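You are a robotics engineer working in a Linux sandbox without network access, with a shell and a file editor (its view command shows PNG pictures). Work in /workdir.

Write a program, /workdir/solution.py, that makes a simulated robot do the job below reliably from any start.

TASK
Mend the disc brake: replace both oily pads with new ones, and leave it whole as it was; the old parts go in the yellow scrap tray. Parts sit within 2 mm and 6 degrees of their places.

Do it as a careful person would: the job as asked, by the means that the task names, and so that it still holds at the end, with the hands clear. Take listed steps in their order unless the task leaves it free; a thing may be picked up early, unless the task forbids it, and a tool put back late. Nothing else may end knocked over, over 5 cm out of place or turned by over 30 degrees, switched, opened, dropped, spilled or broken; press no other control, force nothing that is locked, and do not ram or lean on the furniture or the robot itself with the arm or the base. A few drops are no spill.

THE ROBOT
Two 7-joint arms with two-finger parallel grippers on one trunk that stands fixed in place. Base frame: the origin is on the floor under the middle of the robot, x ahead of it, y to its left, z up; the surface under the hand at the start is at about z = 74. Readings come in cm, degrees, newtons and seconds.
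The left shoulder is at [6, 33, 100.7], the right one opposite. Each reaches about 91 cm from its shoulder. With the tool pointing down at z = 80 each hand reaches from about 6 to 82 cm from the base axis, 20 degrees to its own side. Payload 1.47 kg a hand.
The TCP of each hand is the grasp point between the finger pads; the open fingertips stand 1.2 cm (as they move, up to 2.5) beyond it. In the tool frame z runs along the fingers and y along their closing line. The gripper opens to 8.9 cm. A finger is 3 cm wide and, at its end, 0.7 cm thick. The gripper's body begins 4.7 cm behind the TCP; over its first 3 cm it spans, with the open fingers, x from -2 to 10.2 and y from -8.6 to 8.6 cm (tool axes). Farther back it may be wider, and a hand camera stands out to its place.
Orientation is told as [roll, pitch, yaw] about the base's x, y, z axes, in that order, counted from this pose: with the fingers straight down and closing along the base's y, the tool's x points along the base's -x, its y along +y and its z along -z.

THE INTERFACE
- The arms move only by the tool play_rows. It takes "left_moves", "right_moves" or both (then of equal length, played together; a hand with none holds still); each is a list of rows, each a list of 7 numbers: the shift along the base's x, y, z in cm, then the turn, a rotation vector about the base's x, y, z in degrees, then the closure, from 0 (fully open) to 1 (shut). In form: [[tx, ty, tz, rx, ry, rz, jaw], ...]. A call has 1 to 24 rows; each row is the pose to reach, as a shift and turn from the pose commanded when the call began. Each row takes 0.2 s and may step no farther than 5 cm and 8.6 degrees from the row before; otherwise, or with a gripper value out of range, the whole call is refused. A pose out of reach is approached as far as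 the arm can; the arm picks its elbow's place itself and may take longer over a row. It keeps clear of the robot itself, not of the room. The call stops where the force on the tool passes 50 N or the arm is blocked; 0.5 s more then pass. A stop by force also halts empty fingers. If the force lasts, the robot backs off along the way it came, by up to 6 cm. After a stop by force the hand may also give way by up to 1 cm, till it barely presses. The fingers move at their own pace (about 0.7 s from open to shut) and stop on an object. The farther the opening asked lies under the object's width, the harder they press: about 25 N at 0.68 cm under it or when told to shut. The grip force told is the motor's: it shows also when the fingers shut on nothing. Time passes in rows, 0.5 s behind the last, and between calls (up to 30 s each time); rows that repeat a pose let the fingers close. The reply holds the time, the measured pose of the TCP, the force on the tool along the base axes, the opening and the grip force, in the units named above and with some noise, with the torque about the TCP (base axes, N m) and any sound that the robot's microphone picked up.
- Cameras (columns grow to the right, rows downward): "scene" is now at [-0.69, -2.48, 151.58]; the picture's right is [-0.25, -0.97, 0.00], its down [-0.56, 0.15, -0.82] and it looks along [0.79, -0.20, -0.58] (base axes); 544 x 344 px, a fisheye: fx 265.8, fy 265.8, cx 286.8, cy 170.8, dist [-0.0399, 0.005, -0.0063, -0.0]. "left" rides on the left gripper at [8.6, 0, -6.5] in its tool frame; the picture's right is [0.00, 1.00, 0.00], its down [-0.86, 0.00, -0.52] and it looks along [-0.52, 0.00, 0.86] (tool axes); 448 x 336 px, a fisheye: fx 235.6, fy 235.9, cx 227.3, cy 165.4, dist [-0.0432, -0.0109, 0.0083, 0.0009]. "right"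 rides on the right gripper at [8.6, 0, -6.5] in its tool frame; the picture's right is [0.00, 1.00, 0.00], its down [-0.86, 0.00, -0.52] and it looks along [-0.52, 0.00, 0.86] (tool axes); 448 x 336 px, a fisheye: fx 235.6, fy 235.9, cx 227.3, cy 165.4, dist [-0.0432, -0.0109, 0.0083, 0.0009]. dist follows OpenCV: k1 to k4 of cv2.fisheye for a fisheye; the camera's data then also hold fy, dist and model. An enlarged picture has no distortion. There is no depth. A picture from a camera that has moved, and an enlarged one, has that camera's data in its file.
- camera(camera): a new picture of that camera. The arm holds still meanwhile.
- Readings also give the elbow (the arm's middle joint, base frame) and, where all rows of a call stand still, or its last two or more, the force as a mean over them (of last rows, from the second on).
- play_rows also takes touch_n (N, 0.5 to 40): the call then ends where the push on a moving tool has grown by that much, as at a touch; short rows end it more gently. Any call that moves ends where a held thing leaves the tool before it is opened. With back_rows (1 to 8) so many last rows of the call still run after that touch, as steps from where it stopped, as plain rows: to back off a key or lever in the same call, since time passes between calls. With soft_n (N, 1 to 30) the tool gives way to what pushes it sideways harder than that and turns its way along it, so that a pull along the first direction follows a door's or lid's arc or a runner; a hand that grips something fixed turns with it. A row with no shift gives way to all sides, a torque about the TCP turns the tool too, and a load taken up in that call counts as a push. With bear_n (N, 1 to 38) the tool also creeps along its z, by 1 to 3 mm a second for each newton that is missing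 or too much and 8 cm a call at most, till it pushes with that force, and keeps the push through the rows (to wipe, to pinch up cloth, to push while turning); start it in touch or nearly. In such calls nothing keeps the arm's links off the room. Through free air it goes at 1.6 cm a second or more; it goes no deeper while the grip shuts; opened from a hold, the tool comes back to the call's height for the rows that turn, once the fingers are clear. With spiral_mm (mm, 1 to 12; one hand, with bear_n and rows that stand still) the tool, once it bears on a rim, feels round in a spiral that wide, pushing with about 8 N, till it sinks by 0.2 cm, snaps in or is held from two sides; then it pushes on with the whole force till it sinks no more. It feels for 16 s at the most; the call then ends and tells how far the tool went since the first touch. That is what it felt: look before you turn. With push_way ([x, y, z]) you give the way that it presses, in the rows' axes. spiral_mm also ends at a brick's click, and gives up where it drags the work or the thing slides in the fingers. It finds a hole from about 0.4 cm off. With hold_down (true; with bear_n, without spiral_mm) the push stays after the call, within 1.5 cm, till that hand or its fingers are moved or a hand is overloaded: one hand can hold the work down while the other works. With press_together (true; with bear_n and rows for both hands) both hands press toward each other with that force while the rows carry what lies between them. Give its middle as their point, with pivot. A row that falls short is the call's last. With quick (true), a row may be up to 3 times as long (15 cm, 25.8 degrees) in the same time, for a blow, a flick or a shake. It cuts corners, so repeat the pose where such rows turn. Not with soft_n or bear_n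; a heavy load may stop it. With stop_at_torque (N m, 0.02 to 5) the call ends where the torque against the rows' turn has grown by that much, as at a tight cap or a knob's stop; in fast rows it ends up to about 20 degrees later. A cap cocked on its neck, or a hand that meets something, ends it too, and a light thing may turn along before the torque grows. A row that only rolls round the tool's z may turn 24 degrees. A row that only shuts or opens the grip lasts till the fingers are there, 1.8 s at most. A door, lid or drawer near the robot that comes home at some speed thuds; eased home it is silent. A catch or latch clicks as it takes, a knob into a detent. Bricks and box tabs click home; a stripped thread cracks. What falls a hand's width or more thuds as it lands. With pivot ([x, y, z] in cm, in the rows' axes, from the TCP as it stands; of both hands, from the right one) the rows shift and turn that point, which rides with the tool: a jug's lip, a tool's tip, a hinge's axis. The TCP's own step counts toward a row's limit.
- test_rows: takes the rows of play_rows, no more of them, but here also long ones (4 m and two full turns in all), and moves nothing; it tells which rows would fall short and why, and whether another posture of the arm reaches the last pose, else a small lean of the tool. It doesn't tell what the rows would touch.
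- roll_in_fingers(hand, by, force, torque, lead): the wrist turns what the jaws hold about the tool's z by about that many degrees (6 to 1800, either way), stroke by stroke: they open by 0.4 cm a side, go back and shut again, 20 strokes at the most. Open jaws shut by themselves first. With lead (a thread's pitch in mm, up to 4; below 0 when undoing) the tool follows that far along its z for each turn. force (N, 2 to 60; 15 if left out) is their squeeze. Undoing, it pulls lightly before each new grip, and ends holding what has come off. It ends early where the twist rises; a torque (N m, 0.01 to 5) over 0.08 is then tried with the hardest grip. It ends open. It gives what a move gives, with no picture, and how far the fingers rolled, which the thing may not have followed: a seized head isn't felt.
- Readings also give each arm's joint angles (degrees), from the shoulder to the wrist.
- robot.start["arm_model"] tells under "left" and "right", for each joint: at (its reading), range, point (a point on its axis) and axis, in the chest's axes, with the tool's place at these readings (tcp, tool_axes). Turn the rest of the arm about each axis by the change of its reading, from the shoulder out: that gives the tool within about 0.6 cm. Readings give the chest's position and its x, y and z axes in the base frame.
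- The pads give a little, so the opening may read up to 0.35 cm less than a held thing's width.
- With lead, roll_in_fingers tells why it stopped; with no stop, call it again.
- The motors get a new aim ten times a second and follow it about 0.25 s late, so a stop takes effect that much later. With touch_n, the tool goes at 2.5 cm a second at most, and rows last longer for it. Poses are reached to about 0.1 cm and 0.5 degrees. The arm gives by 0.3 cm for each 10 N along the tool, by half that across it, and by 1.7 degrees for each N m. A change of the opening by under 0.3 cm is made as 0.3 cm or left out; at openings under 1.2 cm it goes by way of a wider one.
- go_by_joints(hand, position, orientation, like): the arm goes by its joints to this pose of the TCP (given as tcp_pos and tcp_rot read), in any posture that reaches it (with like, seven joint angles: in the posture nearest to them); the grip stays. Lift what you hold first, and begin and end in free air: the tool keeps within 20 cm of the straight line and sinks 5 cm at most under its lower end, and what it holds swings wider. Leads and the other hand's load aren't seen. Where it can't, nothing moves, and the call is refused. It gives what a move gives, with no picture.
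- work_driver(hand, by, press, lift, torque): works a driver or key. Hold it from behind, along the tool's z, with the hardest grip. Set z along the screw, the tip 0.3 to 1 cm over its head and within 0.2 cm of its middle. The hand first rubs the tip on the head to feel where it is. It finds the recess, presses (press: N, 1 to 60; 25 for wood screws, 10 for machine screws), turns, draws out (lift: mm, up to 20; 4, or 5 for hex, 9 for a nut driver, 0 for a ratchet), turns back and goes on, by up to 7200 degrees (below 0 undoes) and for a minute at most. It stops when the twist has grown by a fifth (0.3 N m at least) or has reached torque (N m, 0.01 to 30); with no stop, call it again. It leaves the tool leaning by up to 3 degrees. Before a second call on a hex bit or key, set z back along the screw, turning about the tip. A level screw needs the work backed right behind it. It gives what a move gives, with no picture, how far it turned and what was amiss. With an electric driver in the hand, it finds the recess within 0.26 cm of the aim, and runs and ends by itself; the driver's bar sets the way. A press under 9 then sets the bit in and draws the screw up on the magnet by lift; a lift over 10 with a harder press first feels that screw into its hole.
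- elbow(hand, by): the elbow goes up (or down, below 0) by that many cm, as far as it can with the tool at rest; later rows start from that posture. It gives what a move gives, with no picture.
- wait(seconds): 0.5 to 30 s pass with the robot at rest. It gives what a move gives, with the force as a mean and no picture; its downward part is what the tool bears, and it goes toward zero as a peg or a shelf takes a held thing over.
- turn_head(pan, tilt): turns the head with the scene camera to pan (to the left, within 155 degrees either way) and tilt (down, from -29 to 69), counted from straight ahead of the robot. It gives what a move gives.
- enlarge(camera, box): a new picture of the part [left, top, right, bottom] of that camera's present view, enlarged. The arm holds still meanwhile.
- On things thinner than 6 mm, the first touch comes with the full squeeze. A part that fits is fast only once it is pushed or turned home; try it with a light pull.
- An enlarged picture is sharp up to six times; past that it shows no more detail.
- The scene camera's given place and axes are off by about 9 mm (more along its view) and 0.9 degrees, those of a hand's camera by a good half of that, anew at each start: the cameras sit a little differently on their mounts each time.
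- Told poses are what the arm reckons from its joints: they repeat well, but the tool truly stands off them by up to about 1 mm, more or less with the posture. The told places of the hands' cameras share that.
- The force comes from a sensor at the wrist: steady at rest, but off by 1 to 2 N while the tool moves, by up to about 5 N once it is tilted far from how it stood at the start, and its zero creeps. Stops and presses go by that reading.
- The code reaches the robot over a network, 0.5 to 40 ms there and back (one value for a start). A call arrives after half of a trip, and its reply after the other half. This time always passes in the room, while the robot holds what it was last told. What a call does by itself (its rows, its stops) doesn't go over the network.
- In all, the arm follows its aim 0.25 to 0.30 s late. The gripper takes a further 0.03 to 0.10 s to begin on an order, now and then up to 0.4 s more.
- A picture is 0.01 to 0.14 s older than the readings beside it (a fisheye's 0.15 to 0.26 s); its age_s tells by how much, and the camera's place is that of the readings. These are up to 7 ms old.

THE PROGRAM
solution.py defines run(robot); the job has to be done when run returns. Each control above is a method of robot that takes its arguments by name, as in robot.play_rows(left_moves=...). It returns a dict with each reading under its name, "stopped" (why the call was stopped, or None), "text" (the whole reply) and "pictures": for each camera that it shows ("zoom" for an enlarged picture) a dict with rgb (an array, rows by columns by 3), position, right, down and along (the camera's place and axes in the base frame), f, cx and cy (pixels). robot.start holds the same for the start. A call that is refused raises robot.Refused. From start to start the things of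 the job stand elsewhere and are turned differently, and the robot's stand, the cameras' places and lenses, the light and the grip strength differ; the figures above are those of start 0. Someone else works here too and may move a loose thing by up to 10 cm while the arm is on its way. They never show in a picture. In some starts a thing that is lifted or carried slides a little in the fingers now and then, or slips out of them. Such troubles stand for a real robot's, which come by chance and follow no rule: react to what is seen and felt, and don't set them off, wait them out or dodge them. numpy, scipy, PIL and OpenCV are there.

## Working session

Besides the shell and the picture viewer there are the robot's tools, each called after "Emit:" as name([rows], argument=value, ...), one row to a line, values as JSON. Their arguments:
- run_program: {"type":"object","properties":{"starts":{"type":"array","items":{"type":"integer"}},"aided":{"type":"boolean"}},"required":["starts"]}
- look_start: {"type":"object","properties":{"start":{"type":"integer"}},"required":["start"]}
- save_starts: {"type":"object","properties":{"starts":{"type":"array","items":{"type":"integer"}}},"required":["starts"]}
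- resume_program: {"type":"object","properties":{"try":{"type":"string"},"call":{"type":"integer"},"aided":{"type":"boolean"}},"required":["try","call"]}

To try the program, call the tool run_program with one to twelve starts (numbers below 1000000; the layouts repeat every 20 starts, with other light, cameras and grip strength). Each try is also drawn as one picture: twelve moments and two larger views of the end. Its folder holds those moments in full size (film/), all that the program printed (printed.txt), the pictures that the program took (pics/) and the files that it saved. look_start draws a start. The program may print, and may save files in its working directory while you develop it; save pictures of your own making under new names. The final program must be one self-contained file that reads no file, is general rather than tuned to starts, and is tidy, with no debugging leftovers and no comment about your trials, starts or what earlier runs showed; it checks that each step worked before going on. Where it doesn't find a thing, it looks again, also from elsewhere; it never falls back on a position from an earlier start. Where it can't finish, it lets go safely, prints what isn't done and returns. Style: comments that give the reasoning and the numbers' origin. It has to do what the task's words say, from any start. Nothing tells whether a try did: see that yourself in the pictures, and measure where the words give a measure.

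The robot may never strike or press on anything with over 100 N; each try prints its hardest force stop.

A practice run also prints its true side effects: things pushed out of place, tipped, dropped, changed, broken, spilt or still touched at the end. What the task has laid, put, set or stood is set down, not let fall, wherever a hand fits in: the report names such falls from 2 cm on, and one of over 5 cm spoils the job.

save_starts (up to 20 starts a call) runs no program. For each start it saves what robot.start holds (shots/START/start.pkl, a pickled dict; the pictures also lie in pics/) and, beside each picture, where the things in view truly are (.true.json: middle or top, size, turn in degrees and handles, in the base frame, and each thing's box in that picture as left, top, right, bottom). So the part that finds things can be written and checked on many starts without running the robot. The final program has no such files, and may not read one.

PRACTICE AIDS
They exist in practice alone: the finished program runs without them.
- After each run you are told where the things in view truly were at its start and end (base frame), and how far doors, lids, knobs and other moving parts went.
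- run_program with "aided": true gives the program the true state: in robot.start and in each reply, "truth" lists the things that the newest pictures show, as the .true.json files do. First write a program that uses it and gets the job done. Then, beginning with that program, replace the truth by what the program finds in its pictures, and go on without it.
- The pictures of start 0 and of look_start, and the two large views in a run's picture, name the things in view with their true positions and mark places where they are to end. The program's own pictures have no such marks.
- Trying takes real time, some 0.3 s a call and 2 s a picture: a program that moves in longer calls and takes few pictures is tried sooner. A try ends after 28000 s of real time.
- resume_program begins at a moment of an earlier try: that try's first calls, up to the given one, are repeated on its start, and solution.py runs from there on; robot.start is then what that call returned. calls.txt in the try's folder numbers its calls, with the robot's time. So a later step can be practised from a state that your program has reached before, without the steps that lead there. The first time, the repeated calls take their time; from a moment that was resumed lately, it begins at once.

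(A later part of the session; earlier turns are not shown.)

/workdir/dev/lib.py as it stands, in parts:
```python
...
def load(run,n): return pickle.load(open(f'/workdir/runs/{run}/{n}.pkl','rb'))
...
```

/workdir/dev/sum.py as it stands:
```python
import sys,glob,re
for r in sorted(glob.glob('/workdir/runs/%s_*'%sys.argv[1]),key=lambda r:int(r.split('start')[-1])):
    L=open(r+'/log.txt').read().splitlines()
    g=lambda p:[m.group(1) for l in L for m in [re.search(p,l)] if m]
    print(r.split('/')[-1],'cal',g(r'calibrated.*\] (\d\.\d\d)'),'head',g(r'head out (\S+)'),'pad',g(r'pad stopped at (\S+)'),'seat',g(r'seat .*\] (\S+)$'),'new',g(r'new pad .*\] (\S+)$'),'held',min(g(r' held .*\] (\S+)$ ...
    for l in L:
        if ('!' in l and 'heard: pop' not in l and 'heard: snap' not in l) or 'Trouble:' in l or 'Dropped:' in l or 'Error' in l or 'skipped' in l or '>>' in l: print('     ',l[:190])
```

```bash
cd /workdir; python3 dev/sum.py 030 | cut -c1-200
```

```text
030_start4 cal ['0.93', '0.92'] head ['-0.06', '1.18', '1.56', '-0.04'] pad ['-0.03', '-0.00'] seat ['0.78', '0.82', '0.34', '0.80', '0.39', '0.29', '0.40', '0.26', '0.57', '0.31', '0.72', '0.62'] new
       24  28.9 view skipped (0, -16, 20)
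      116 130.6 >> INJECT old
      118 133.0 >> dropped left [-0.8  -6.67 15.47]
      139 153.3 >> INJECT old
      140 155.6    ! play_rows  ['heard: thud']
      141 156.9 >> dropped left [ -0.85 -17.56  15.47]
      176 191.1 >> loose oily [ 0.31 -7.04  8.31] foot [-1.   -0.01  0.03] fins -0.1 0.33
      182 212.4 >> loose oily [-0.27 -5.27  6.34] foot [-0.13  0.1   0.99] fins 0.1 0.31
      226 266.3 >> INJECT new
      227 268.9    ! play_rows  ['heard: thud']
      228 270.3 >> dropped left [ 0.17 -0.34 14.35]
      253 292.7 >> loose new [-11.49   0.8   -1.07] foot [-0.05 -0.99 -0.1 ] fins -1.0 0.81
      253 292.7 >> plan head worth 0.46 swing -70 at [0.62 0.   1.93] z [-0.02 -0.26 -0.97] x [ 0.05  0.96 -0.26]
      264 327.8 >> lowered to 0.06 [-0.1  0.5  3.3]
      277 351.7 >> pivoted [ 0.1 -0.9  0.2] 4.21 [ 0.01 -0.85  4.75]
030_start6 cal ['0.91', '0.91'] head ['-0.02', '0.88', '1.24'] pad [] seat ['0.73', '0.87'] new [] held  pin [] tip [] 329 497.5 end; cpu 111
      127 142.5 >> INJECT old
      129 144.8 >> dropped left [-0.18 -6.7  15.52]
      153 167.3 >> loose oily [  9.86 -15.85  -0.99] foot [-0.4  0.9  0.2] fins 1.0 0.80
      153 167.3 >> plan ends worth 0.11 swing -5 at [-0.61  0.32  2.46] z [ 0.6   0.4  -0.69] x [0.71 0.14 0.69]
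      158 196.0    ! play_rows  ['left hand out of reach, approached as far as the arm can: row 12 (row 12: the arm would meet the other arm; short by 0.8 cm and 0.0 degrees)']
      158 196.0 >> lowered to 7.51 [-0.6  0.8  1.3]
      178 216.2 >> loose oily [  9.83 -15.88  -1.01] foot [-0.4  0.9  0.2] fins 1.0 0.80
      178 216.2 >> plan ends worth -0.01 swing 162 at [-0.27 -0.18  2.21] z [ 0.17  0.27 -0.95] x [-0.91 -0.33 -0.25]
      186 245.9 >> lowered to 0.56 [3.1 0.  1.2]
      189 250.2 >> INJECT old
      191 252.8 >> dropped left [  9.3  -16.47   6.91]
      192 254.3    ! play_rows  ['left hand out of reach, approached as far as the arm can: row 5 (row 5: the arm is stretched; short by 0.7 cm and 0.0 degrees)']
      215 276.2 >> loose oily [  9.34 -15.78  -0.91] foot [-0.41  0.89  0.21] fins 0.9 0.68
      215 276.2 >> plan ends worth 0.11 swing -110 at [-0.62  0.34  2.46] z [ 0.59  0.42 -0.69] x [0.71 0.15 0.69]
      220 302.7    ! play_rows  ['left hand out of reach, approached as far as the arm can: row 12 (row 12: the arm would meet the other arm; short by 1.2 cm and 0.0 degrees)']
      220 302.7 >> lowered to 7.75 [-0.3  1.   1.3]
      240 322.8 >> loose oily [  9.38 -15.78  -1.  ] foot [-0.41  0.89  0.21] fins 0.9 0.80
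      240 322.8 >> plan ends worth -0.07 swing 107 at [-0.58  0.32  2.43] z [ 0.59  0.42 -0.69] x [0.71 0.15 0.69]
      245 349.3    ! play_rows  ['left hand out of reach, approached as far as the arm can: row 11 (row 11: the arm would meet the other arm; short by 0.5 cm and 0.0 degrees)']
      245 349.3 >> lowered to 8.07 [-0.3  1.1  1.4]
      265 369.6 >> loose oily [  9.33 -15.76  -0.96] foot [-0.41  0.89  0.21] fins 0.9 0.79
      265 369.6 >> plan ends worth -0.29 swing 120 at [-0.62  0.34  2.47] z [ 0.59  0.42 -0.69] x [0.71 0.15 0.69]
      270 397.2    ! play_rows  ['left hand out of reach, approached as far as the arm can: row 12 (row 12: the arm would meet the other arm; short by 1.2 cm and 0.0 degrees)']
      270 397.2 >> lowered to 7.76 [-0.3  1.2  1.6]
      290 417.4 >> loose oily [  9.43 -15.73  -1.02] foot [-0.42  0.89  0.21] fins 0.9 0.66
      290 417.4 >> plan ends worth -0.48 swing 96 at [-0.59  0.33  2.44] z [ 0.59  0.42 -0.69] x [0.71 0.15 0.69]
      295 443.2    ! play_rows  ['left hand out of reach, approached as far as the arm can: row 12 (row 12: the arm would meet the other arm; short by 1.1 cm and 0.0 degrees)']
      295 443.2 >> lowered to 7.69 [-0.1  0.9  1.3]
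      315 463.3 >> loose oily [  9.44 -15.76  -0.95] foot [-0.41  0.89  0.21] fins 0.9 0.79
      315 463.3 >> plan ends worth -0.67 swing -130 at [-0.57  0.32  2.42] z [ 0.59  0.42 -0.69] x [0.71 0.15 0.69]
      320 488.3    ! play_rows  ['left hand out of reach, approached as far as the arm can: row 11 (row 11: the arm would meet the other arm; short by 0.4 cm and 0.0 degrees)']
      320 488.3 >> lowered to 7.96 [-0.3  1.2  1.5]
      <run_path>.Trouble: the loose oily pad could not be gripped
      326 495.2    ! play_rows  ['right hand out of reach, approached as far as the arm can: row 2 (row 2: the arm would meet the other arm; short by 1.4 cm and 0.0 degrees)']
      327 496.0    ! play_rows  ['right hand out of reach, approached as far as the arm can: row 1 (row 1: the arm would meet the other arm; short by 3.4 cm and 1.0 degrees)']
      328 496.7    ! play_rows  ['right hand out of reach, approached as far as the arm can: row 1 (row 1: the arm would meet the other arm; short by 3.4 cm and 1.0 degrees)']
      329 497.5    ! play_rows  ['right hand out of reach, approached as far as the arm can: row 1 (row 1: the arm would meet the other arm; short by 2.4 cm and 0.0 degrees)']
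030_start8 cal ['0.91', '0.92'] head ['-0.06', '1.24'] pad ['2.29', '2.47', '2.45', '2.49', '2.68', '2.71', '2.79', '2.83'] seat ['0.83', '0.90', '0.43', '0.89', '0.42', '0.29', '0.38', '0.21'] new ['
      122 133.1 >> INJECT old
      123 134.2    ! play_rows  ['heard: thud']
      124 135.6 >> dropped left [ -0.78 -18.29   6.24]
      148 158.3 >> loose oily [  0.9  -12.24   0.59] foot [0.   0.92 0.39] fins -0.9 0.80
      148 158.3 >> plan body worth 0.37 swing 98 at [-1.16  0.    2.09] z [-0.    0.26 -0.97] x [0.01 0.97 0.26]
      159 195.4 >> lowered to -0.03 [-0.1  0.9  2.6]
      169 209.1 >> INJECT old
      170 210.6    ! play_rows  ['heard: thud']
      171 211.9 >> dropped left [ -1.21 -19.06  15.51]
      258 299.4 >> INJECT new
      260 303.1 >> dropped left [ 0.05 -0.23 12.53]
      285 324.8 >> loose new [-1.79 -0.23  6.13] foot [ 0.05 -0.1   0.99] fins 0.1 0.44
      291 342.7 >> loose new [-1.23 -0.51  6.17] foot [0.03 0.1  0.99] fins 0.1 0.50
      297 361.8 >> loose new [-1.11 11.33 -0.78] foot [-0.98 -0.17 -0.05] fins -0.1 0.34
      303 379.2 >> loose new [-0.44 12.04  0.83] foot [-0.02  0.18  0.98] fins 0.2 0.34
      309 396.7 >> loose new [-3.64 -5.98 -0.41] foot [ 1.   -0.02  0.06] fins -0.2 0.38
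      315 413.8 >> loose new [-3.15 -5.89 -2.37] foot [0.99 0.01 0.12] fins -0.0 0.38
      <run_path>.Trouble: a new pad would not go into its slot
030_start9 cal ['0.88', '0.92'] head ['0.02', '1.06', '1.48', '-0.04'] pad ['0.02', '0.81'] seat ['0.75', '0.83', '0.58', '0.82', '0.58', '0.45', '0.58', '0.47', '0.65', '0.57', '0.55', '0.67', '0.70'
      124 136.0 >> INJECT old
      125 138.2    ! play_rows  ['heard: thud, thud']
      126 139.5 >> dropped left [ -0.96 -17.    15.47]
      150 160.6 >> loose oily [  6.54 -12.72  -0.75] foot [ 1.   -0.06  0.08] fins 1.0 0.84
      150 160.6 >> plan body worth 0.50 swing -94 at [-0.    0.    1.79] z [-0. -0. -1.] x [-1.    0.06  0.  ]
      160 194.3 >> lowered to 0.08 [ 0.  -0.2  0.6]
      163 198.0 >> INJECT old
      164 199.7    ! play_rows  ['heard: thud']
      165 201.1 >> dropped left [  7.85 -12.78  13.33]
      189 223.2 >> loose oily [  7.14 -12.51  -0.84] foot [ 0.99 -0.08  0.09] fins 1.0 0.73
      189 223.2 >> plan body worth 0.50 swing -95 at [-0.   -0.    1.79] z [ 0.  0. -1.] x [-1.    0.08  0.  ]
      200 254.5 >> lowered to 0.05 [-0.7  0.6  2.5]
      304 363.5 >> INJECT new
      305 364.6    ! play_rows  ['heard: thud']
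      306 366.0 >> dropped left [ 0.21  4.56 15.48]
      331 386.7 >> loose new [-1.07  6.24  0.24] foot [ 0.   -0.87  0.49] fins 0.9 0.65
      331 386.7 >> plan body worth 0.23 swing 89 at [0.25 0.   1.92] z [ 0.01 -0.5  -0.87] x [-0.   -0.87  0.5 ]
      341 418.6 >> lowered to 0.11 [0.  0.4 0. ]
      386 467.5 >> loose new [-7.39 14.03 -0.63] foot [ 1.   -0.02  0.08] fins 1.0 0.84
      386 467.5 >> plan head worth 0.50 swing -94 at [-0.   -0.    1.94] z [ 0.    0.01 -1.  ] x [-1.    0.02 -0.  ]
      397 498.1 >> lowered to 0.07 [1.2 0.4 2.4]
      410 518.2 >> pivoted [-0.1 -1.1 -0.4] 4.22 [ 0.08 -0.81  4.71]
030_start10 cal ['0.90', '0.91'] head ['-0.06', '0.88', '1.20'] pad ['0.04'] seat ['0.77', '0.84', '0.26', '0.79', '0.39', '0.25', '0.37', '0.25', '0.39', '0.22', '0.60', '0.24'] new ['0.81', '0.35', 
      131 145.9 >> INJECT old
      132 147.0    ! play_rows  ['heard: thud']
      133 148.4 >> dropped left [ -0.33 -17.94   9.31]
      157 172.1 >> loose oily [-2.03 -8.37  0.  ] foot [-0.02  0.92 -0.38] fins -0.9 0.63
      157 172.1 >> plan body worth 0.42 swing -68 at [-1.   -0.    1.66] z [-0.01  0.   -1.  ] x [-0.01 -1.    0.  ]
      167 205.5 >> lowered to 0.14 [0.  0.2 0.7]
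      267 305.5 >> INJECT new
      268 306.5    ! play_rows  ['heard: thud']
      269 307.8 >> dropped left [-0.13  4.45 15.47]
      294 329.0 >> loose new [-8.33 11.57  0.64] foot [ 0.99  0.01 -0.12] fins -0.1 0.40
      300 347.1 >> loose new [-8.76 10.85  1.05] foot [0.05 0.14 0.99] fins -0.1 0.43
      306 365.5 >> loose new [-0.41 11.59 -0.07] foot [-0.08 -0.1   0.99] fins 0.1 0.38
      312 384.3 >> loose new [-0.29 12.96 -0.25] foot [ 0.03 -1.   -0.03] fins -1.0 0.33
      338 427.1 >> INJECT new
      339 428.4    ! play_rows  ['heard: thud']
      340 429.8 >> dropped left [-0.05  4.5  15.52]
      365 450.5 >> loose new [-0.07 10.19  0.17] foot [-0.02 -0.88 -0.48] fins -0.9 0.69
      365 450.5 >> plan head worth 0.50 swing -61 at [0.   0.   1.48] z [-0.02  0.   -1.  ] x [0.04 1.   0.  ]
      377 485.5 >> lowered to -0.61 [0.  0.2 0. ]
      390 508.6 >> pivoted [-0.9 -4.3 -1.1] 4.16 [ 0.12 -0.72  4.74]
      399 521.3 >> pivoted [0.1 3.2 0.6] 4.2 [-0.02  0.92  4.63]
      <run_path>.Trouble: no new pad is to be seen
030_start13 cal ['0.91', '0.91'] head ['-0.04', '0.96'] pad [] seat ['0.75', '0.85'] new [] held  pin [] tip [] 161 201.6 end; cpu 25
      121 136.0 >> INJECT old
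      122 136.9    ! play_rows  ['heard: thud']
      123 138.3 >> dropped left [ -0.92 -18.25   9.25]
      144 159.4    ! play_rows  ['left hand out of reach, approached as far as the arm can: row 2 (row 2: the arm is stretched; short by 0.8 cm and 0.0 degrees)']
      147 161.0 >> loose oily [ 10.42 -15.87  -1.23] foot [ 0.26 -0.97 -0.01] fins 1.0 0.79
      <run_path>.Trouble: no grasp is open to the part that lies at [ 65.5 -13.7  74.7]
```

```bash
cd /workdir; cat dev/show.py; grep -v "creep\|stand err\|brake stand score" runs/030_start8/log.txt | awk '$1>=255' | cut -c1-180 | head -70;  grep -v "creep\|stand err\|brake stand score" runs/030_start10/log.txt | awk '($1>=262 && $1<=340) || $1>=405' | cut -c1-180 | head -90
```

```text
exec(open('/workdir/dev/lib.py').read())
ims=[]
for a in sys.argv[3:]:
    r,ns=a.split(':')
    for n in ns.split(','): ims.append(draw(PV(r,int(n))[1],size=int(sys.argv[2]),label=r[4:]+' '+n,gain=1.5))
tile(ims,int(sys.argv[1]))
256 296.7 held [-0.05  0.08  0.74] swing -1 [ 0.12 -0.21  0.18] 0.93
256 296.7    pad err [-0.13  0.16 -0.04] rel [-0.02 -0.08 -0.03] new silver pad 0 90.0
258 299.4 held [-0.04  0.09  0.67] swing -1 [0.09 0.06 0.11] 0.89
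258 299.4    pad err [-0.05  0.19  0.  ] rel [ 0.06 -0.05  0.01] new silver pad 0 90.0
258 299.4 >> INJECT new
260 303.1 >> dropped left [ 0.05 -0.23 12.53]
267 308.8 seat -1 red 1.25 [ 0.07 -0.21  0.17] [1.07 0.88 0.51] 0.38
267 308.8 seat 1 red 1.55 [-0.06 -0.18 -0.25] [ 0.34  1.46 -0.31] 0.21
279 319.2 patches [([-1.5, -0.5, 8.0], 0.52), ([0.0, 11.5, 0.0], 0.28), ([-2.5, -8.0, -1.0], 0.16)]
285 324.8 loose fits [0.38, 0.4, 0.4, 0.33, 0.4, 0.39, 0.44]
285 324.8 >> loose new [-1.79 -0.23  6.13] foot [ 0.05 -0.1   0.99] fins 0.1 0.44
285 324.8    pad err [-1.07  0.47 -0.32] rel [-1.    0.25 -0.32] new silver pad 53 90.0
291 342.7 loose fits [0.39, 0.39, 0.47, 0.42, 0.5, 0.41, 0.34]
291 342.7 >> loose new [-1.23 -0.51  6.17] foot [0.03 0.1  0.99] fins 0.1 0.50
291 342.7    pad err [-0.5   0.05 -0.28] rel [-0.43 -0.18 -0.28] new silver pad 53 90.0
297 361.8 loose fits [0.23, 0.3, 0.28, 0.31, 0.24, 0.3, 0.34]
297 361.8 >> loose new [-1.11 11.33 -0.78] foot [-0.98 -0.17 -0.05] fins -0.1 0.34
297 361.8    pad err [-1.01 -5.61 -2.14] rel [-0.93 -5.83 -2.14] new silver pad 1 -90.0
303 379.2 loose fits [0.28, 0.31, 0.25, 0.26, 0.34, 0.29, 0.29]
303 379.2 >> loose new [-0.44 12.04  0.83] foot [-0.02  0.18  0.98] fins 0.2 0.34
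303 379.2    pad err [-0.35 -4.9  -0.52] rel [-0.28 -5.13 -0.52] new silver pad 1 -90.0
309 396.7 loose fits [0.25, 0.38, 0.26, 0.23, 0.37, 0.28, 0.25]
309 396.7 >> loose new [-3.64 -5.98 -0.41] foot [ 1.   -0.02  0.06] fins -0.2 0.38
309 396.7    pad err [-1.95  8.2  -0.67] rel [-1.87  7.97 -0.67] oily pad 82 -95.0
315 413.8 loose fits [0.28, 0.34, 0.27, 0.38, 0.24, 0.31, 0.28]
315 413.8 >> loose new [-3.15 -5.89 -2.37] foot [0.99 0.01 0.12] fins -0.0 0.38
315 413.8    pad err [-1.46  8.42 -2.62] rel [-1.39  8.2  -2.62] oily pad 82 -95.0
326 437.2 patches []
329 440.3 spots [[-0.0, 17.0, 0.0], [0.2, 11.4, 0.0]]
331 441.7 standing [0.31, 0.29, 0.29, 0.29, 0.25, 0.24, 0.23, 0.16]
331 441.7 new pad [-0.26 10.48  1.82] 0.34
331 441.7    pad err [-0.2  -6.39 -0.02] rel [-0.1  -6.69  0.03] new silver pad 1 -90.0
333 443.3 standing [0.62, 0.51, 0.49, 0.4, 0.5, 0.44, 0.46, 0.31]
333 443.3 new pad [-0.16 16.94  1.8 ] 0.76
333 443.3    pad err [-0.06  0.21 -0.05] rel [ 0.05 -0.1  -0.  ] new silver pad 1 -90.0
336 448.0 grip left 4.17 [-0.1  0.   0.4]
338 449.6 held [0.11 0.07 0.72] swing -1 [ 1.09  0.39 -0.27] 0.75
338 449.6    pad err [-0.16  0.16  0.04] rel [-0.06 -0.15  0.09] new silver pad 1 -90.0
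342 454.0 held [0.08 0.08 0.77] swing -1 [-0.22 -0.01  0.09] 0.82
342 454.0    pad err [-0.07  0.24 -0.02] rel [-0.01 -0.   -0.02] new silver pad 1 -90.0
344 456.4 held [0.1  0.07 0.73] swing -1 [ 0.1  -0.01  0.04] 0.79
344 456.4    pad err [-0.06  0.25  0.02] rel [0.01 0.   0.02] new silver pad 0 -90.0
352 465.6 pad stopped at 2.29 [-3.2 -0.2  5.9] [-8. 20. -3.]
357 469.3 held [0.08 0.07 0.75] swing -1 [-0.2   0.07  0.06] 0.79
357 469.3    pad err [-0.11  0.18  0.  ] rel [-0.06 -0.07 -0.01] new silver pad 0 -90.0
359 471.6 held [0.11 0.1  0.74] swing -1 [ 0.21 -0.05 -0.05] 0.80
359 471.6    pad err [-0.15  0.21 -0.02] rel [-0.09 -0.04 -0.04] new silver pad 0 -90.0
366 479.7 pad stopped at 2.47 [-3.4 -0.1  6. ] [-7. 21. -3.]
371 483.3 held [0.1  0.04 0.73] swing -1 [-0.26 -0.01 -0.09] 0.81
371 483.3    pad err [-0.13  0.24 -0.02] rel [-0.07  0.02 -0.04] new silver pad 1 -90.0
373 485.8 held [0.08 0.06 0.68] swing -1 [ 0.09 -0.05  0.05] 0.80
373 485.8    pad err [-0.03  0.23  0.02] rel [0.03 0.01 0.  ] new silver pad 0 -90.0
380 493.8 pad stopped at 2.45 [-3.3 -0.1  6.3] [-7. 19. -4.]
385 497.4 held [0.09 0.05 0.75] swing -1 [ 0.07  0.01 -0.09] 0.80
385 497.4    pad err [-0.05  0.25  0.01] rel [ 0.02  0.08 -0.01] new silver pad 1 -90.0
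387 499.8 held [0.1  0.05 0.72] swing -1 [ 0.1  -0.11 -0.06] 0.79
387 499.8    pad err [-0.08  0.2   0.01] rel [-0.01  0.03 -0.01] new silver pad 0 -90.0
394 508.2 pad stopped at 2.49 [-3.   0.1  5.9] [-3. 20. -4.]
399 511.8 held [0.08 0.06 0.73] swing -1 [-0.4   0.03  0.18] 0.81
399 511.8    pad err [-0.12  0.18  0.01] rel [-0.04 -0.07 -0.  ] new silver pad 1 -90.0
401 514.2 held [0.12 0.09 0.71] swing -1 [0.2  0.01 0.03] 0.78
401 514.2    pad err [-0.04  0.17  0.04] rel [ 0.04 -0.08  0.03] new silver pad 0 -90.0
407 521.3 pad stopped at 2.68 [-2.5 -0.2  5. ] [-7. 14. -2.]
412 524.9 held [0.1  0.09 0.74] swing -1 [-0.24 -0.01 -0.22] 0.82
412 524.9    pad err [-0.07  0.22  0.02] rel [ 0.12 -0.04  0.03] new silver pad 1 -90.0
414 527.3 held [0.08 0.06 0.7 ] swing -0 [-0.12  0.03  0.05] 0.79
414 527.3    pad err [-0.04  0.24  0.  ] rel [ 0.14 -0.02  0.02] new silver pad 1 -90.0
420 534.3 pad stopped at 2.71 [-2.2 -0.2  4.8] [-7. 18. -2.]
425 538.0 held [0.05 0.05 0.76] swing 0 [-0.65  0.05  0.09] 0.83
425 538.0    pad err [-0.03  0.2  -0.02] rel [ 0.1  -0.02 -0.01] new silver pad 1 -90.0
264 301.1 grip left 4.16 [ 0.1  0.3 -0.1]
266 302.6 held [ 0.01 -0.08  0.78] swing -1 [-0.84 -0.03 -0.2 ] 0.69
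266 302.6    pad err [ 0.06 -0.14  0.01] rel [0.02 0.04 0.01] new silver pad 1 90.0
267 305.5 >> INJECT new
268 306.5    ! play_rows  ['heard: thud']
269 307.8 >> dropped left [-0.13  4.45 15.47]
276 313.4 seat -1 red 1.52 [ 0.14 -0.22 -0.01] [-0.52  0.74  0.49] 0.37
276 313.4 seat 1 red 1.54 [-0.1  -0.24 -0.09] [ 2.23 -0.8   0.31] 0.25
288 323.8 patches [([-9.0, 11.5, -1.0], 0.53), ([0.0, 11.5, 1.0], 0.35)]
294 329.0 loose fits [0.37, 0.36, 0.4, 0.22, 0.28, 0.38, 0.35]
294 329.0 >> loose new [-8.33 11.57  0.64] foot [ 0.99  0.01 -0.12] fins -0.1 0.40
294 329.0    pad err [ 0.5   0.37 -0.76] rel [ 0.5   0.54 -0.72] new silver pad 180 87.0
300 347.1 loose fits [0.36, 0.43, 0.33, 0.33, 0.35, 0.37, 0.28]
300 347.1 >> loose new [-8.76 10.85  1.05] foot [0.05 0.14 0.99] fins -0.1 0.43
300 347.1    pad err [ 0.06 -0.19 -0.36] rel [ 0.07 -0.03 -0.31] new silver pad 180 87.0
306 365.5 loose fits [0.31, 0.35, 0.38, 0.28, 0.32, 0.33, 0.27]
306 365.5 >> loose new [-0.41 11.59 -0.07] foot [-0.08 -0.1   0.99] fins 0.1 0.38
306 365.5    pad err [ 0.03 -5.79 -1.46] rel [ 0.04 -5.63 -1.42] new silver pad 0 -90.0
312 384.3 loose fits [0.27, 0.31, 0.31, 0.32, 0.33, 0.29, 0.23]
312 384.3 >> loose new [-0.29 12.96 -0.25] foot [ 0.03 -1.   -0.03] fins -1.0 0.33
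312 384.3    pad err [ 0.19 -4.49 -1.71] rel [ 0.19 -4.33 -1.67] new silver pad 0 -90.0
323 409.6 patches []
326 412.9 spots [[0.9, 12.0, 0.0], [-0.5, 17.2, 0.0], [-8.5, 11.4, 0.0]]
328 414.3 standing [0.32, 0.31, 0.29, 0.29, 0.26, 0.27, 0.29, 0.23]
328 414.3 new pad [2.79 9.88 1.79] 0.35
328 414.3    pad err [ 3.28 -7.67 -0.02] rel [ 3.26 -7.51 -0.  ] new silver pad 0 -90.0
330 416.1 standing [0.4, 0.37, 0.37, 0.37, 0.32, 0.3, 0.3, 0.3]
330 416.1 new pad [-7.87  9.36  1.81] 0.38
330 416.1    pad err [ 1.   -1.78 -0.  ] rel [ 0.97 -1.62  0.02] new silver pad 180 87.0
332 417.9 standing [0.55, 0.49, 0.44, 0.38, 0.49, 0.49, 0.39, 0.28]
332 417.9 new pad [-0.56 17.25  1.83] 0.70
332 417.9    pad err [ 0.07 -0.13  0.02] rel [0.04 0.03 0.04] new silver pad 0 -90.0
335 422.8 grip left 4.16 [-0.1  0.2  0.2]
337 424.3 held [ 0.09 -0.08  0.63] swing -1 [0.9  0.55 0.12] 0.67
337 424.3    pad err [ 0.12 -0.16  0.05] rel [ 0.09 -0.    0.06] new silver pad 0 -90.0
338 427.1 >> INJECT new
339 428.4    ! play_rows  ['heard: thud']
340 429.8 >> dropped left [-0.05  4.5  15.52]
405 527.4 held [ 0.15 -0.04  1.14] swing -1 [ 0.72  0.08 -0.11] 0.81
405 527.4    pad err [ 0.1  -0.13 -0.01] rel [0.1  0.05 0.  ] new silver pad 1 88.0
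407 529.9 held [ 0.16 -0.07  1.08] swing -1 [ 0.03 -0.05  0.22] 0.82
407 529.9    pad err [ 0.04 -0.18  0.04] rel [ 0.04 -0.    0.05] new silver pad 0 88.0
426 549.6 pad stopped at 0.04 [-1.1  1.1  5. ] [5. 6. 1.]
434 557.2 seat -1 red 0.12 [-0.03  0.09  0.05] [ 1.68  0.92 -0.41] 0.60
434 557.2 seat 1 red 1.53 [-0.16 -0.21 -0.12] [1.38 0.46 1.49] 0.24
434 557.2 == fit the second new pad
460 580.0 spots [[-0.5, 17.0, 0.0], [-8.5, 11.3, 0.0]]
462 581.6 standing [0.4, 0.37, 0.37, 0.36, 0.31, 0.31, 0.21, 0.28]
462 581.6 new pad [-7.93  9.25  1.81] 0.41
462 581.6    pad err [ 0.96 -1.88  0.01] rel [ 0.92 -1.73  0.01] new silver pad 180 87.0
464 583.4 standing [0.32, 0.32, 0.31, 0.31, 0.22, 0.24, 0.25, 0.26]
464 583.4 new pad [ 1.11 15.58  1.79] 0.29
464 583.4    pad err [10.04  4.17 -0.01] rel [10.    4.33 -0.  ] new silver pad 180 87.0
468 586.9 spots [[-8.5, 11.5, 0.0], [-0.5, 17.2, 0.0]]
470 588.7 standing [0.38, 0.37, 0.37, 0.36, 0.3, 0.3, 0.29, 0.29]
470 588.7 new pad [-8.7   9.51  1.79] 0.46
470 588.7    pad err [ 0.2  -1.6  -0.02] rel [ 0.15 -1.44 -0.01] new silver pad 180 87.0
472 590.4 standing [0.33, 0.32, 0.32, 0.31, 0.24, 0.25, 0.24, 0.24]
472 590.4 new pad [ 0.75 16.16  1.79] 0.35
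472 590.4    pad err [ 9.71  4.77 -0.01] rel [ 9.67  4.93 -0.  ] new silver pad 180 87.0
484 602.7 patches []
495 613.3 patches []
495 613.3 Traceback (most recent call last):
  File "solution.py", line 1504, in run
    steps[0][1]()
    ~~~~~~~~~~~^^
  File "solution.py", line 1455, in fit_new_pad
    raise Trouble("no new pad is to be seen")
<run_path>.Trouble: no new pad is to be seen
509 636.2 end; cpu 118
```

```bash
cd /workdir; python3 dev/show.py 4 400 030_start6:149,153 030_start13:143,147 030_start8:281,285,287,291 030_start10:290,294,296,300
```

```text
(no output)
```

View /workdir/pics/m.png

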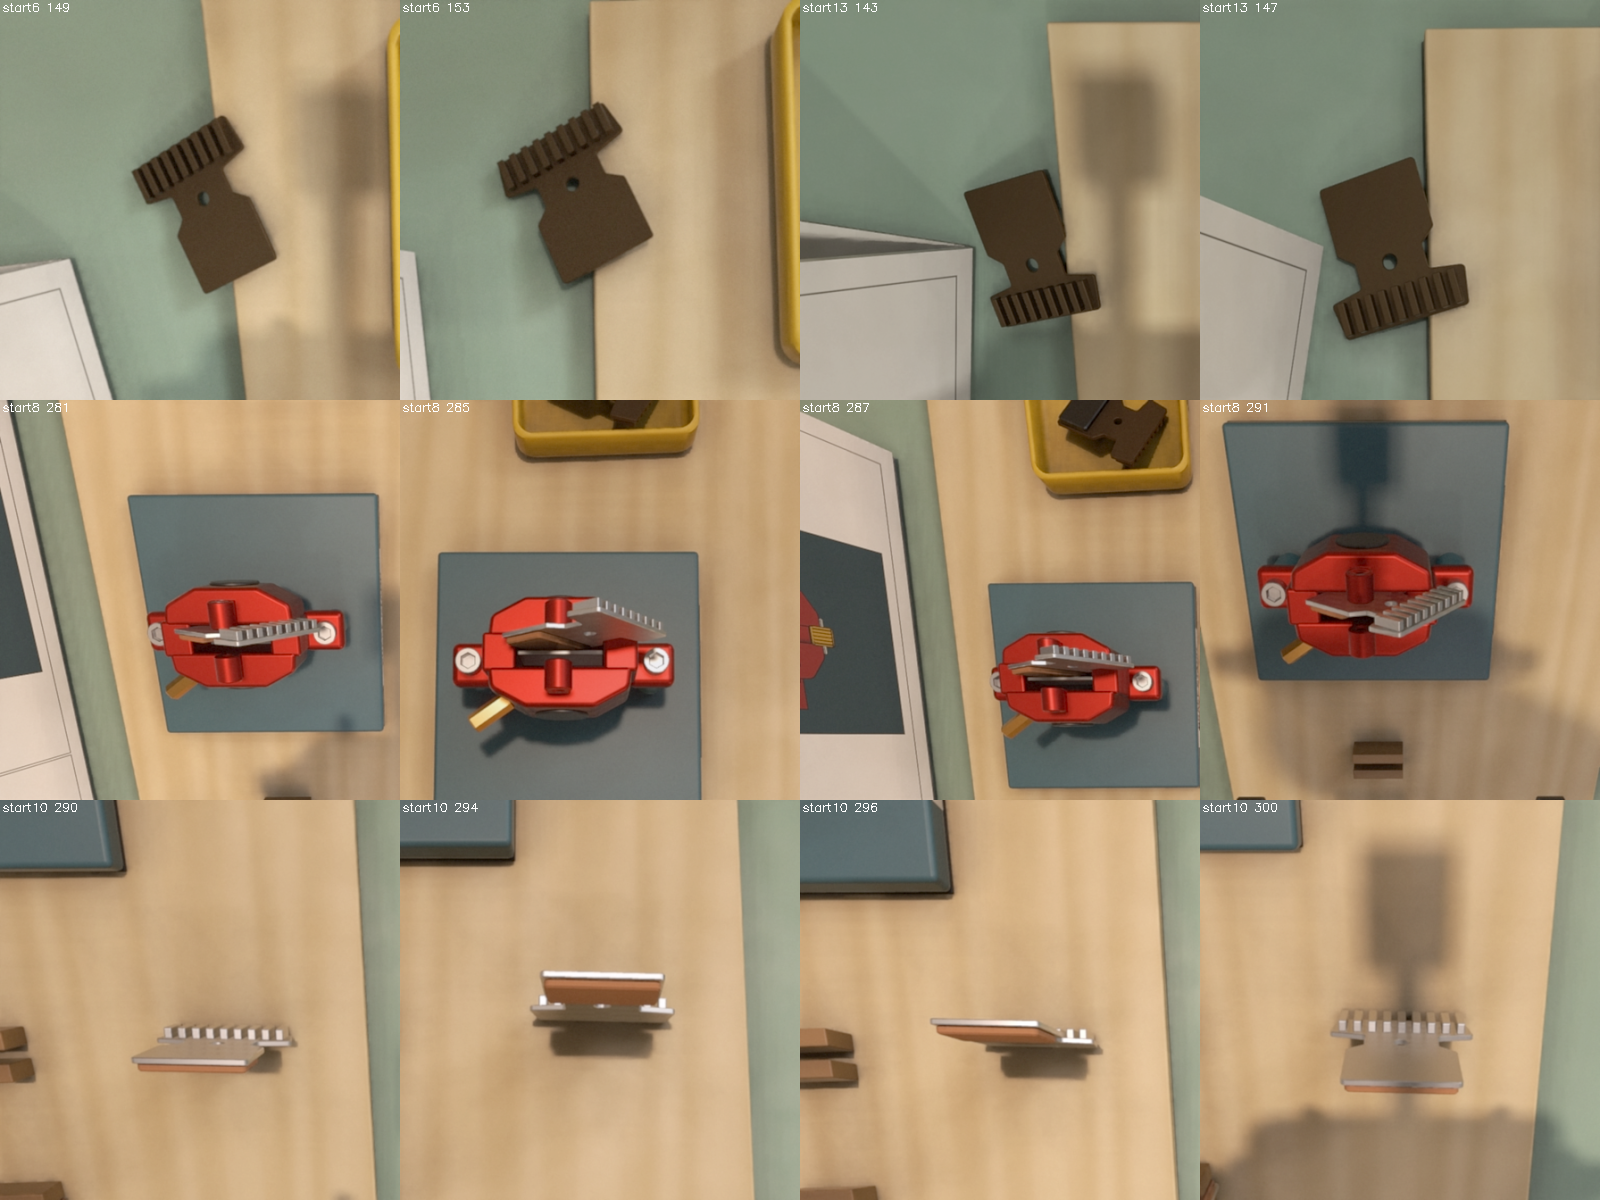

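```bash
cd /workdir; grep -H "laid from\|tray \[" runs/030_start9/log.txt runs/030_start10/log.txt runs/030_start8/log.txt | cut -c1-140; grep -v "creep\|stand err\|brake stand score" runs/030_start9/log.txt | awk '($1>=200 && $1<=275)' | cut -c1-180; python3 - <<'E'
import json,glob
for s in range(20):
    for f in glob.glob(f'/workdir/shots/{s}/pics/*scene*.true.json')+glob.glob(f'/workdir/shots/{s}/*scene*.true.json'):
        T=json.load(open(f)); T=T if isinstance(T,list) else T.get('things',T)
        c=[t for t in T if t['name']=='brake caliper']; l=[t for t in T if 'leaflet' in t['name']]
        if c and l: print(s,[round(a-b,1) for a,b in zip(l[0]['centre'],c[0]['centre'])],l[0].get('size'),l[0]['yaw'],l[0].get('tilt'))
E
```

```text
runs/030_start9/log.txt:124 136.0 tray [ 44.52 -19.57  76.87] [0.   0.01]
runs/030_start9/log.txt:132 144.4 tray [ 44.65 -19.53  76.87] [0.   0.01]
runs/030_start9/log.txt:171 207.3 tray [ 44.66 -19.54  76.86] [0.   0.01]
runs/030_start9/log.txt:210 266.8 tray [ 44.59 -19.59  76.89] [0. 0.]
runs/030_start9/log.txt:220 278.2 laid from 0.05 15
runs/030_start9/log.txt:229 286.6 tray [ 44.61 -19.58  76.89] [7.06 6.56]
runs/030_start9/log.txt:244 302.4 tray [ 44.63 -19.55  76.87] [7.29 6.76]
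runs/030_start9/log.txt:254 314.6 laid from 0.04 45
runs/030_start9/log.txt:263 323.6 tray [ 44.59 -19.51  76.88] [17.35  6.51]
runs/030_start9/log.txt:358 441.6 laid from -0.15 15
runs/030_start10/log.txt:130 143.6 tray [ 44.78 -14.72  76.91] [0.   0.02]
runs/030_start10/log.txt:139 154.0 tray [ 44.74 -14.74  76.91] [0.   0.04]
runs/030_start10/log.txt:174 212.2 tray [ 44.77 -14.81  76.83] [0.   0.02]
runs/030_start10/log.txt:183 222.7 laid from 0.15 -15
runs/030_start10/log.txt:192 231.3 tray [ 44.85 -14.83  76.83] [7.34 7.12]
runs/030_start10/log.txt:207 245.2 tray [ 44.59 -14.86  76.84] [7.1  7.31]
runs/030_start10/log.txt:217 257.1 laid from -0.01 45
runs/030_start10/log.txt:226 266.3 tray [ 44.63 -14.81  76.83] [17.58  7.12]
runs/030_start8/log.txt:121 130.8 tray [44.66 -9.36 76.92] [0.   0.06]
runs/030_start8/log.txt:130 141.6 tray [44.65 -9.42 76.91] [0.   9.98]
runs/030_start8/log.txt:169 209.1 tray [44.06 -9.41 76.86] [0.   0.03]
runs/030_start8/log.txt:177 216.3 tray [44.08 -9.43 76.87] [ 0.   17.81]
runs/030_start8/log.txt:193 233.6 tray [44.1  -9.26 76.88] [ 0.   18.12]
runs/030_start8/log.txt:203 245.7 laid from -0.07 45
runs/030_start8/log.txt:212 254.8 tray [44.06 -9.44 76.89] [12.6  15.89]
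runs/030_start8/log.txt:458 576.9 laid from -0.01 30
200 254.5 >> lowered to 0.05 [-0.7  0.6  2.5]
202 257.3 grip left 3.18 [ 0.5 -0.4  5.6]
209 266.8 scrap tray score 1.00 [1.   0.83 0.83 1.  ]
210 266.8 tray [ 44.59 -19.59  76.89] [0. 0.]
213 269.9 held [3.   0.09 2.45] swing -95 [ 0.13 -0.47  0.12] 0.64
213 269.9    pad err [-0.07  0.17 -0.08] rel [-0.02  0.02 -0.09] oily pad 80 -90.0
220 278.2 laid from 0.05 15
228 286.6 scrap tray score 1.00 [0.96 0.67 0.75 1.  ]
229 286.6 tray [ 44.61 -19.58  76.89] [7.06 6.56]
236 293.8 seat -1 red 1.58 [ 0.04  0.1  -0.14] [-4.64  0.62 -0.16] 0.58
236 293.8 seat 1 red 0.34 [ 0.   -0.13 -0.01] [-3.18 -0.27  0.38] 0.82
239 298.3 grip left 4.14 [-0.4 -0.2  0. ]
243 302.4 scrap tray score 1.00 [1.   0.92 1.   1.  ]
244 302.4 tray [ 44.63 -19.55  76.87] [7.29 6.76]
247 306.3 held [0.01 0.07 0.63] swing 2 [-1.65 -0.52 -0.13] 0.73
247 306.3    pad err [ 0.01  0.13 -0.01] rel [ 0.14 -0.05 -0.01] oily pad 46 -90.0
254 314.6 laid from 0.04 45
262 323.6 scrap tray score 1.00 [1.   0.71 0.33 1.  ]
263 323.6 tray [ 44.59 -19.51  76.88] [17.35  6.51]
270 330.8 seat -1 red 1.55 [-0.21  0.08 -0.12] [-4.86  0.4  -0.23] 0.58
270 330.8 seat 1 red 1.56 [-0.   -0.11 -0.17] [3.94 0.32 0.41] 0.45
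270 330.8 == fit the first new pad
0 [23.1, 0.9, 8.5] [42.0, 19.3, 26.5] -89.0 0
1 [25.0, 3.7, 8.5] [42.0, 19.3, 26.5] -97.0 0
2 [23.1, 5.4, 8.5] [42.0, 19.3, 26.5] -88.0 0
3 [24.3, 2.6, 8.5] [42.0, 19.3, 26.5] -83.0 0
5 [23.1, 2.9, 8.5] [42.0, 19.3, 26.5] -87.0 0
6 [22.3, 6.9, 8.5] [42.0, 19.3, 26.5] -84.0 0
7 [21.4, 2.7, 8.5] [42.0, 19.3, 26.5] -87.0 0
8 [21.6, 7.3, 8.5] [42.0, 19.3, 26.5] -91.0 0
9 [21.7, 2.4, 8.5] [42.0, 19.3, 26.5] -92.0 0
10 [21.6, 2.1, 8.5] [42.0, 19.3, 26.5] -90.0 0
11 [23.3, 2.6, 8.5] [42.0, 19.3, 26.5] -87.0 0
14 [22.2, -0.8, 8.5] [42.0, 19.3, 26.5] -88.0 0
15 [22.0, 7.3, 8.5] [42.0, 19.3, 26.5] -92.0 0
16 [24.5, 0.1, 8.5] [42.0, 19.3, 26.5] -82.0 0
18 [23.8, 7.3, 8.5] [42.0, 19.3, 26.5] -89.0 0
19 [22.7, 8.1, 8.5] [42.0, 19.3, 26.5] -85.0 0
```

View /workdir/runs/030_start13/film.png

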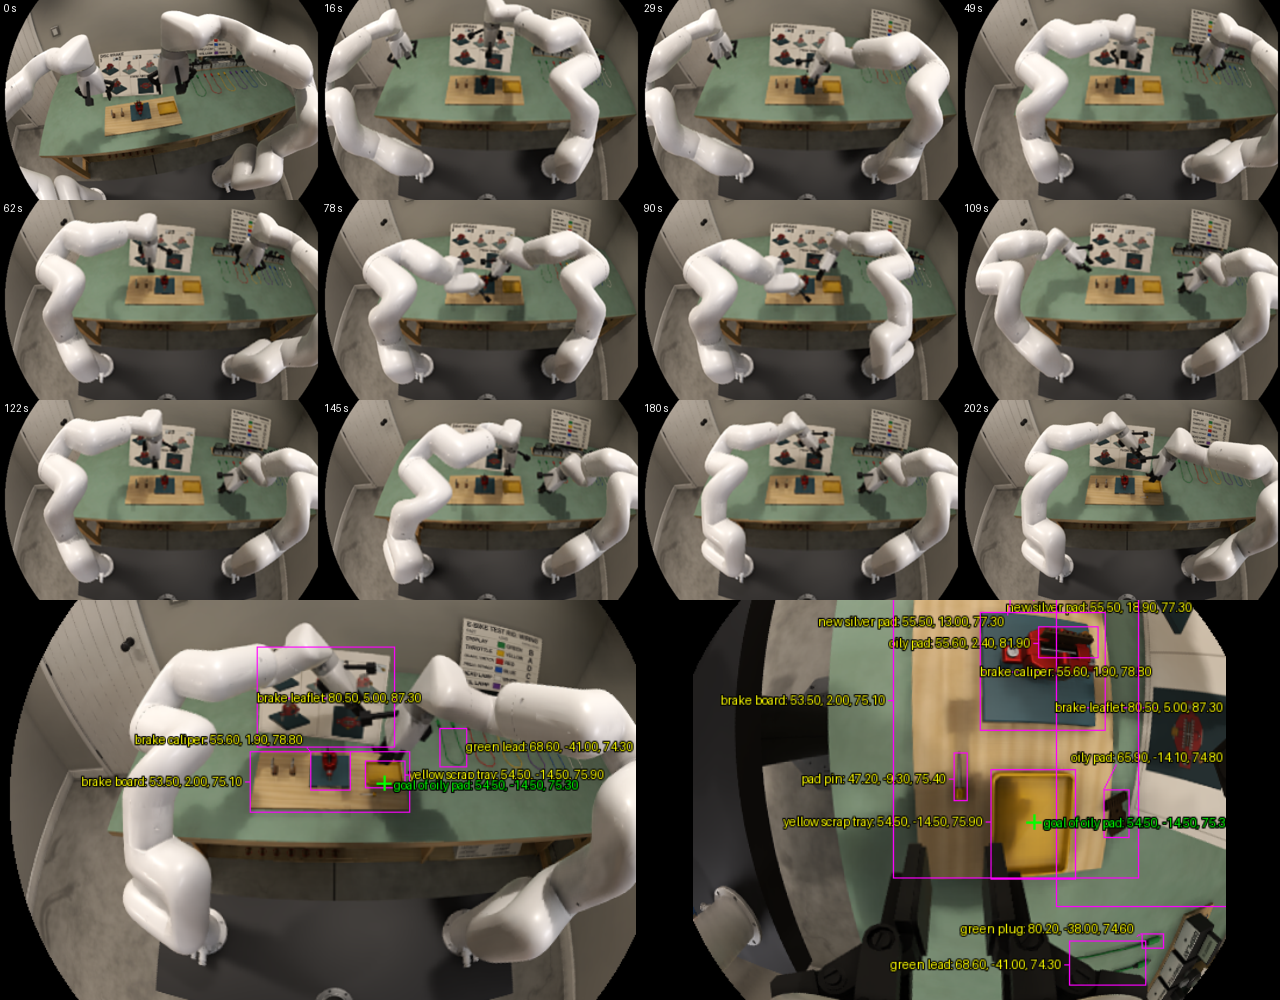

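```bash
cd /workdir; cat > dev/trace.py <<'E'
import sys,glob,pickle,numpy as np
for a in sys.argv[1:]:
    r,name,lo,hi=a.split(':'); last=None; print(a)
    for f in sorted(glob.glob(f'/workdir/runs/{r}/p*.pkl'),key=lambda f:int(f.split('/p')[-1][:-4])):
        n=int(f.split('/p')[-1][:-4])
        if not int(lo)<=n<=int(hi): continue
        T=pickle.load(open(f,'rb'))['truth']; s=str([(t['centre'],t['tilt'],t['yaw']) for t in T if t['name'].startswith(name)])
        if s!=last: print('  ',n,s)
        last=s
E
python3 dev/trace.py 030_start13:oily:115:150 030_start6:oily:120:150 030_start9:oily:120:150 030_start10:new:262:292; ls runs/030_start13; sed -n 118,132p runs/030_start13/calls.txt | cut -c1-200
```

```text
030_start13:oily:115:150
   119 [([55.6, 2.4, 81.9], 0, -90.0), ([54.9, -9.4, 88.9], 0, 90.0)]
   128 [([55.6, 2.4, 81.9], 0, -90.0), ([65.8, -14.1, 74.8], 90, -165.0)]
030_start6:oily:120:150
   121 [([45.6, 2.2, 81.9], 0, -91.0), ([45.6, 1.2, 81.9], 0, 89.0)]
   134 [([45.6, 2.2, 81.9], 0, -91.0), ([55.0, -14.5, 75.1], 101, 167.0)]
030_start9:oily:120:150
   123 [([45.7, -2.7, 81.9], 0, -90.0), ([44.5, -13.3, 88.9], 1, 90.0)]
   131 [([45.7, -2.7, 81.9], 0, -90.0), ([52.1, -16.0, 75.2], 95, -3.0)]
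030_start10:new:262:292
   266 [([45.5, 19.0, 77.3], 0, -90.0), ([45.7, 13.0, 80.5], 1, 90.0)]
   275 [([45.5, 19.0, 77.3], 0, -90.0), ([37.1, 12.9, 77.3], 180, 87.0)]
before0106.pkl
calls.txt
film
film.png
log.txt
p006.pkl
p011.pkl
p012.pkl
p015.pkl
p018.pkl
p021.pkl
p024.pkl
p027.pkl
p032.pkl
p033.pkl
p036.pkl
p039.pkl
p042.pkl
p045.pkl
p048.pkl
p051.pkl
p052.pkl
p062.pkl
p063.pkl
p071.pkl
p072.pkl
p088.pkl
p090.pkl
p092.pkl
p094.pkl
p099.pkl
p101.pkl
p103.pkl
p105.pkl
p111.pkl
p112.pkl
p119.pkl
p120.pkl
p128.pkl
p129.pkl
p135.pkl
p137.pkl
p139.pkl
p141.pkl
p143.pkl
p145.pkl
p147.pkl
pics
printed.txt
solution.py
start.pkl
states.pkl
118 133.5 s play_rows
119 133.5 s enlarge
120 133.6 s enlarge
121 136.0 s play_rows
122 136.9 s play_rows
123 138.3 s play_rows
124 140.0 s play_rows
125 141.7 s go_by_joints
126 142.7 s play_rows
127 144.0 s play_rows
128 144.0 s enlarge
129 144.1 s enlarge
130 145.4 s play_rows
131 146.6 s play_rows
132 148.0 s go_by_joints
```

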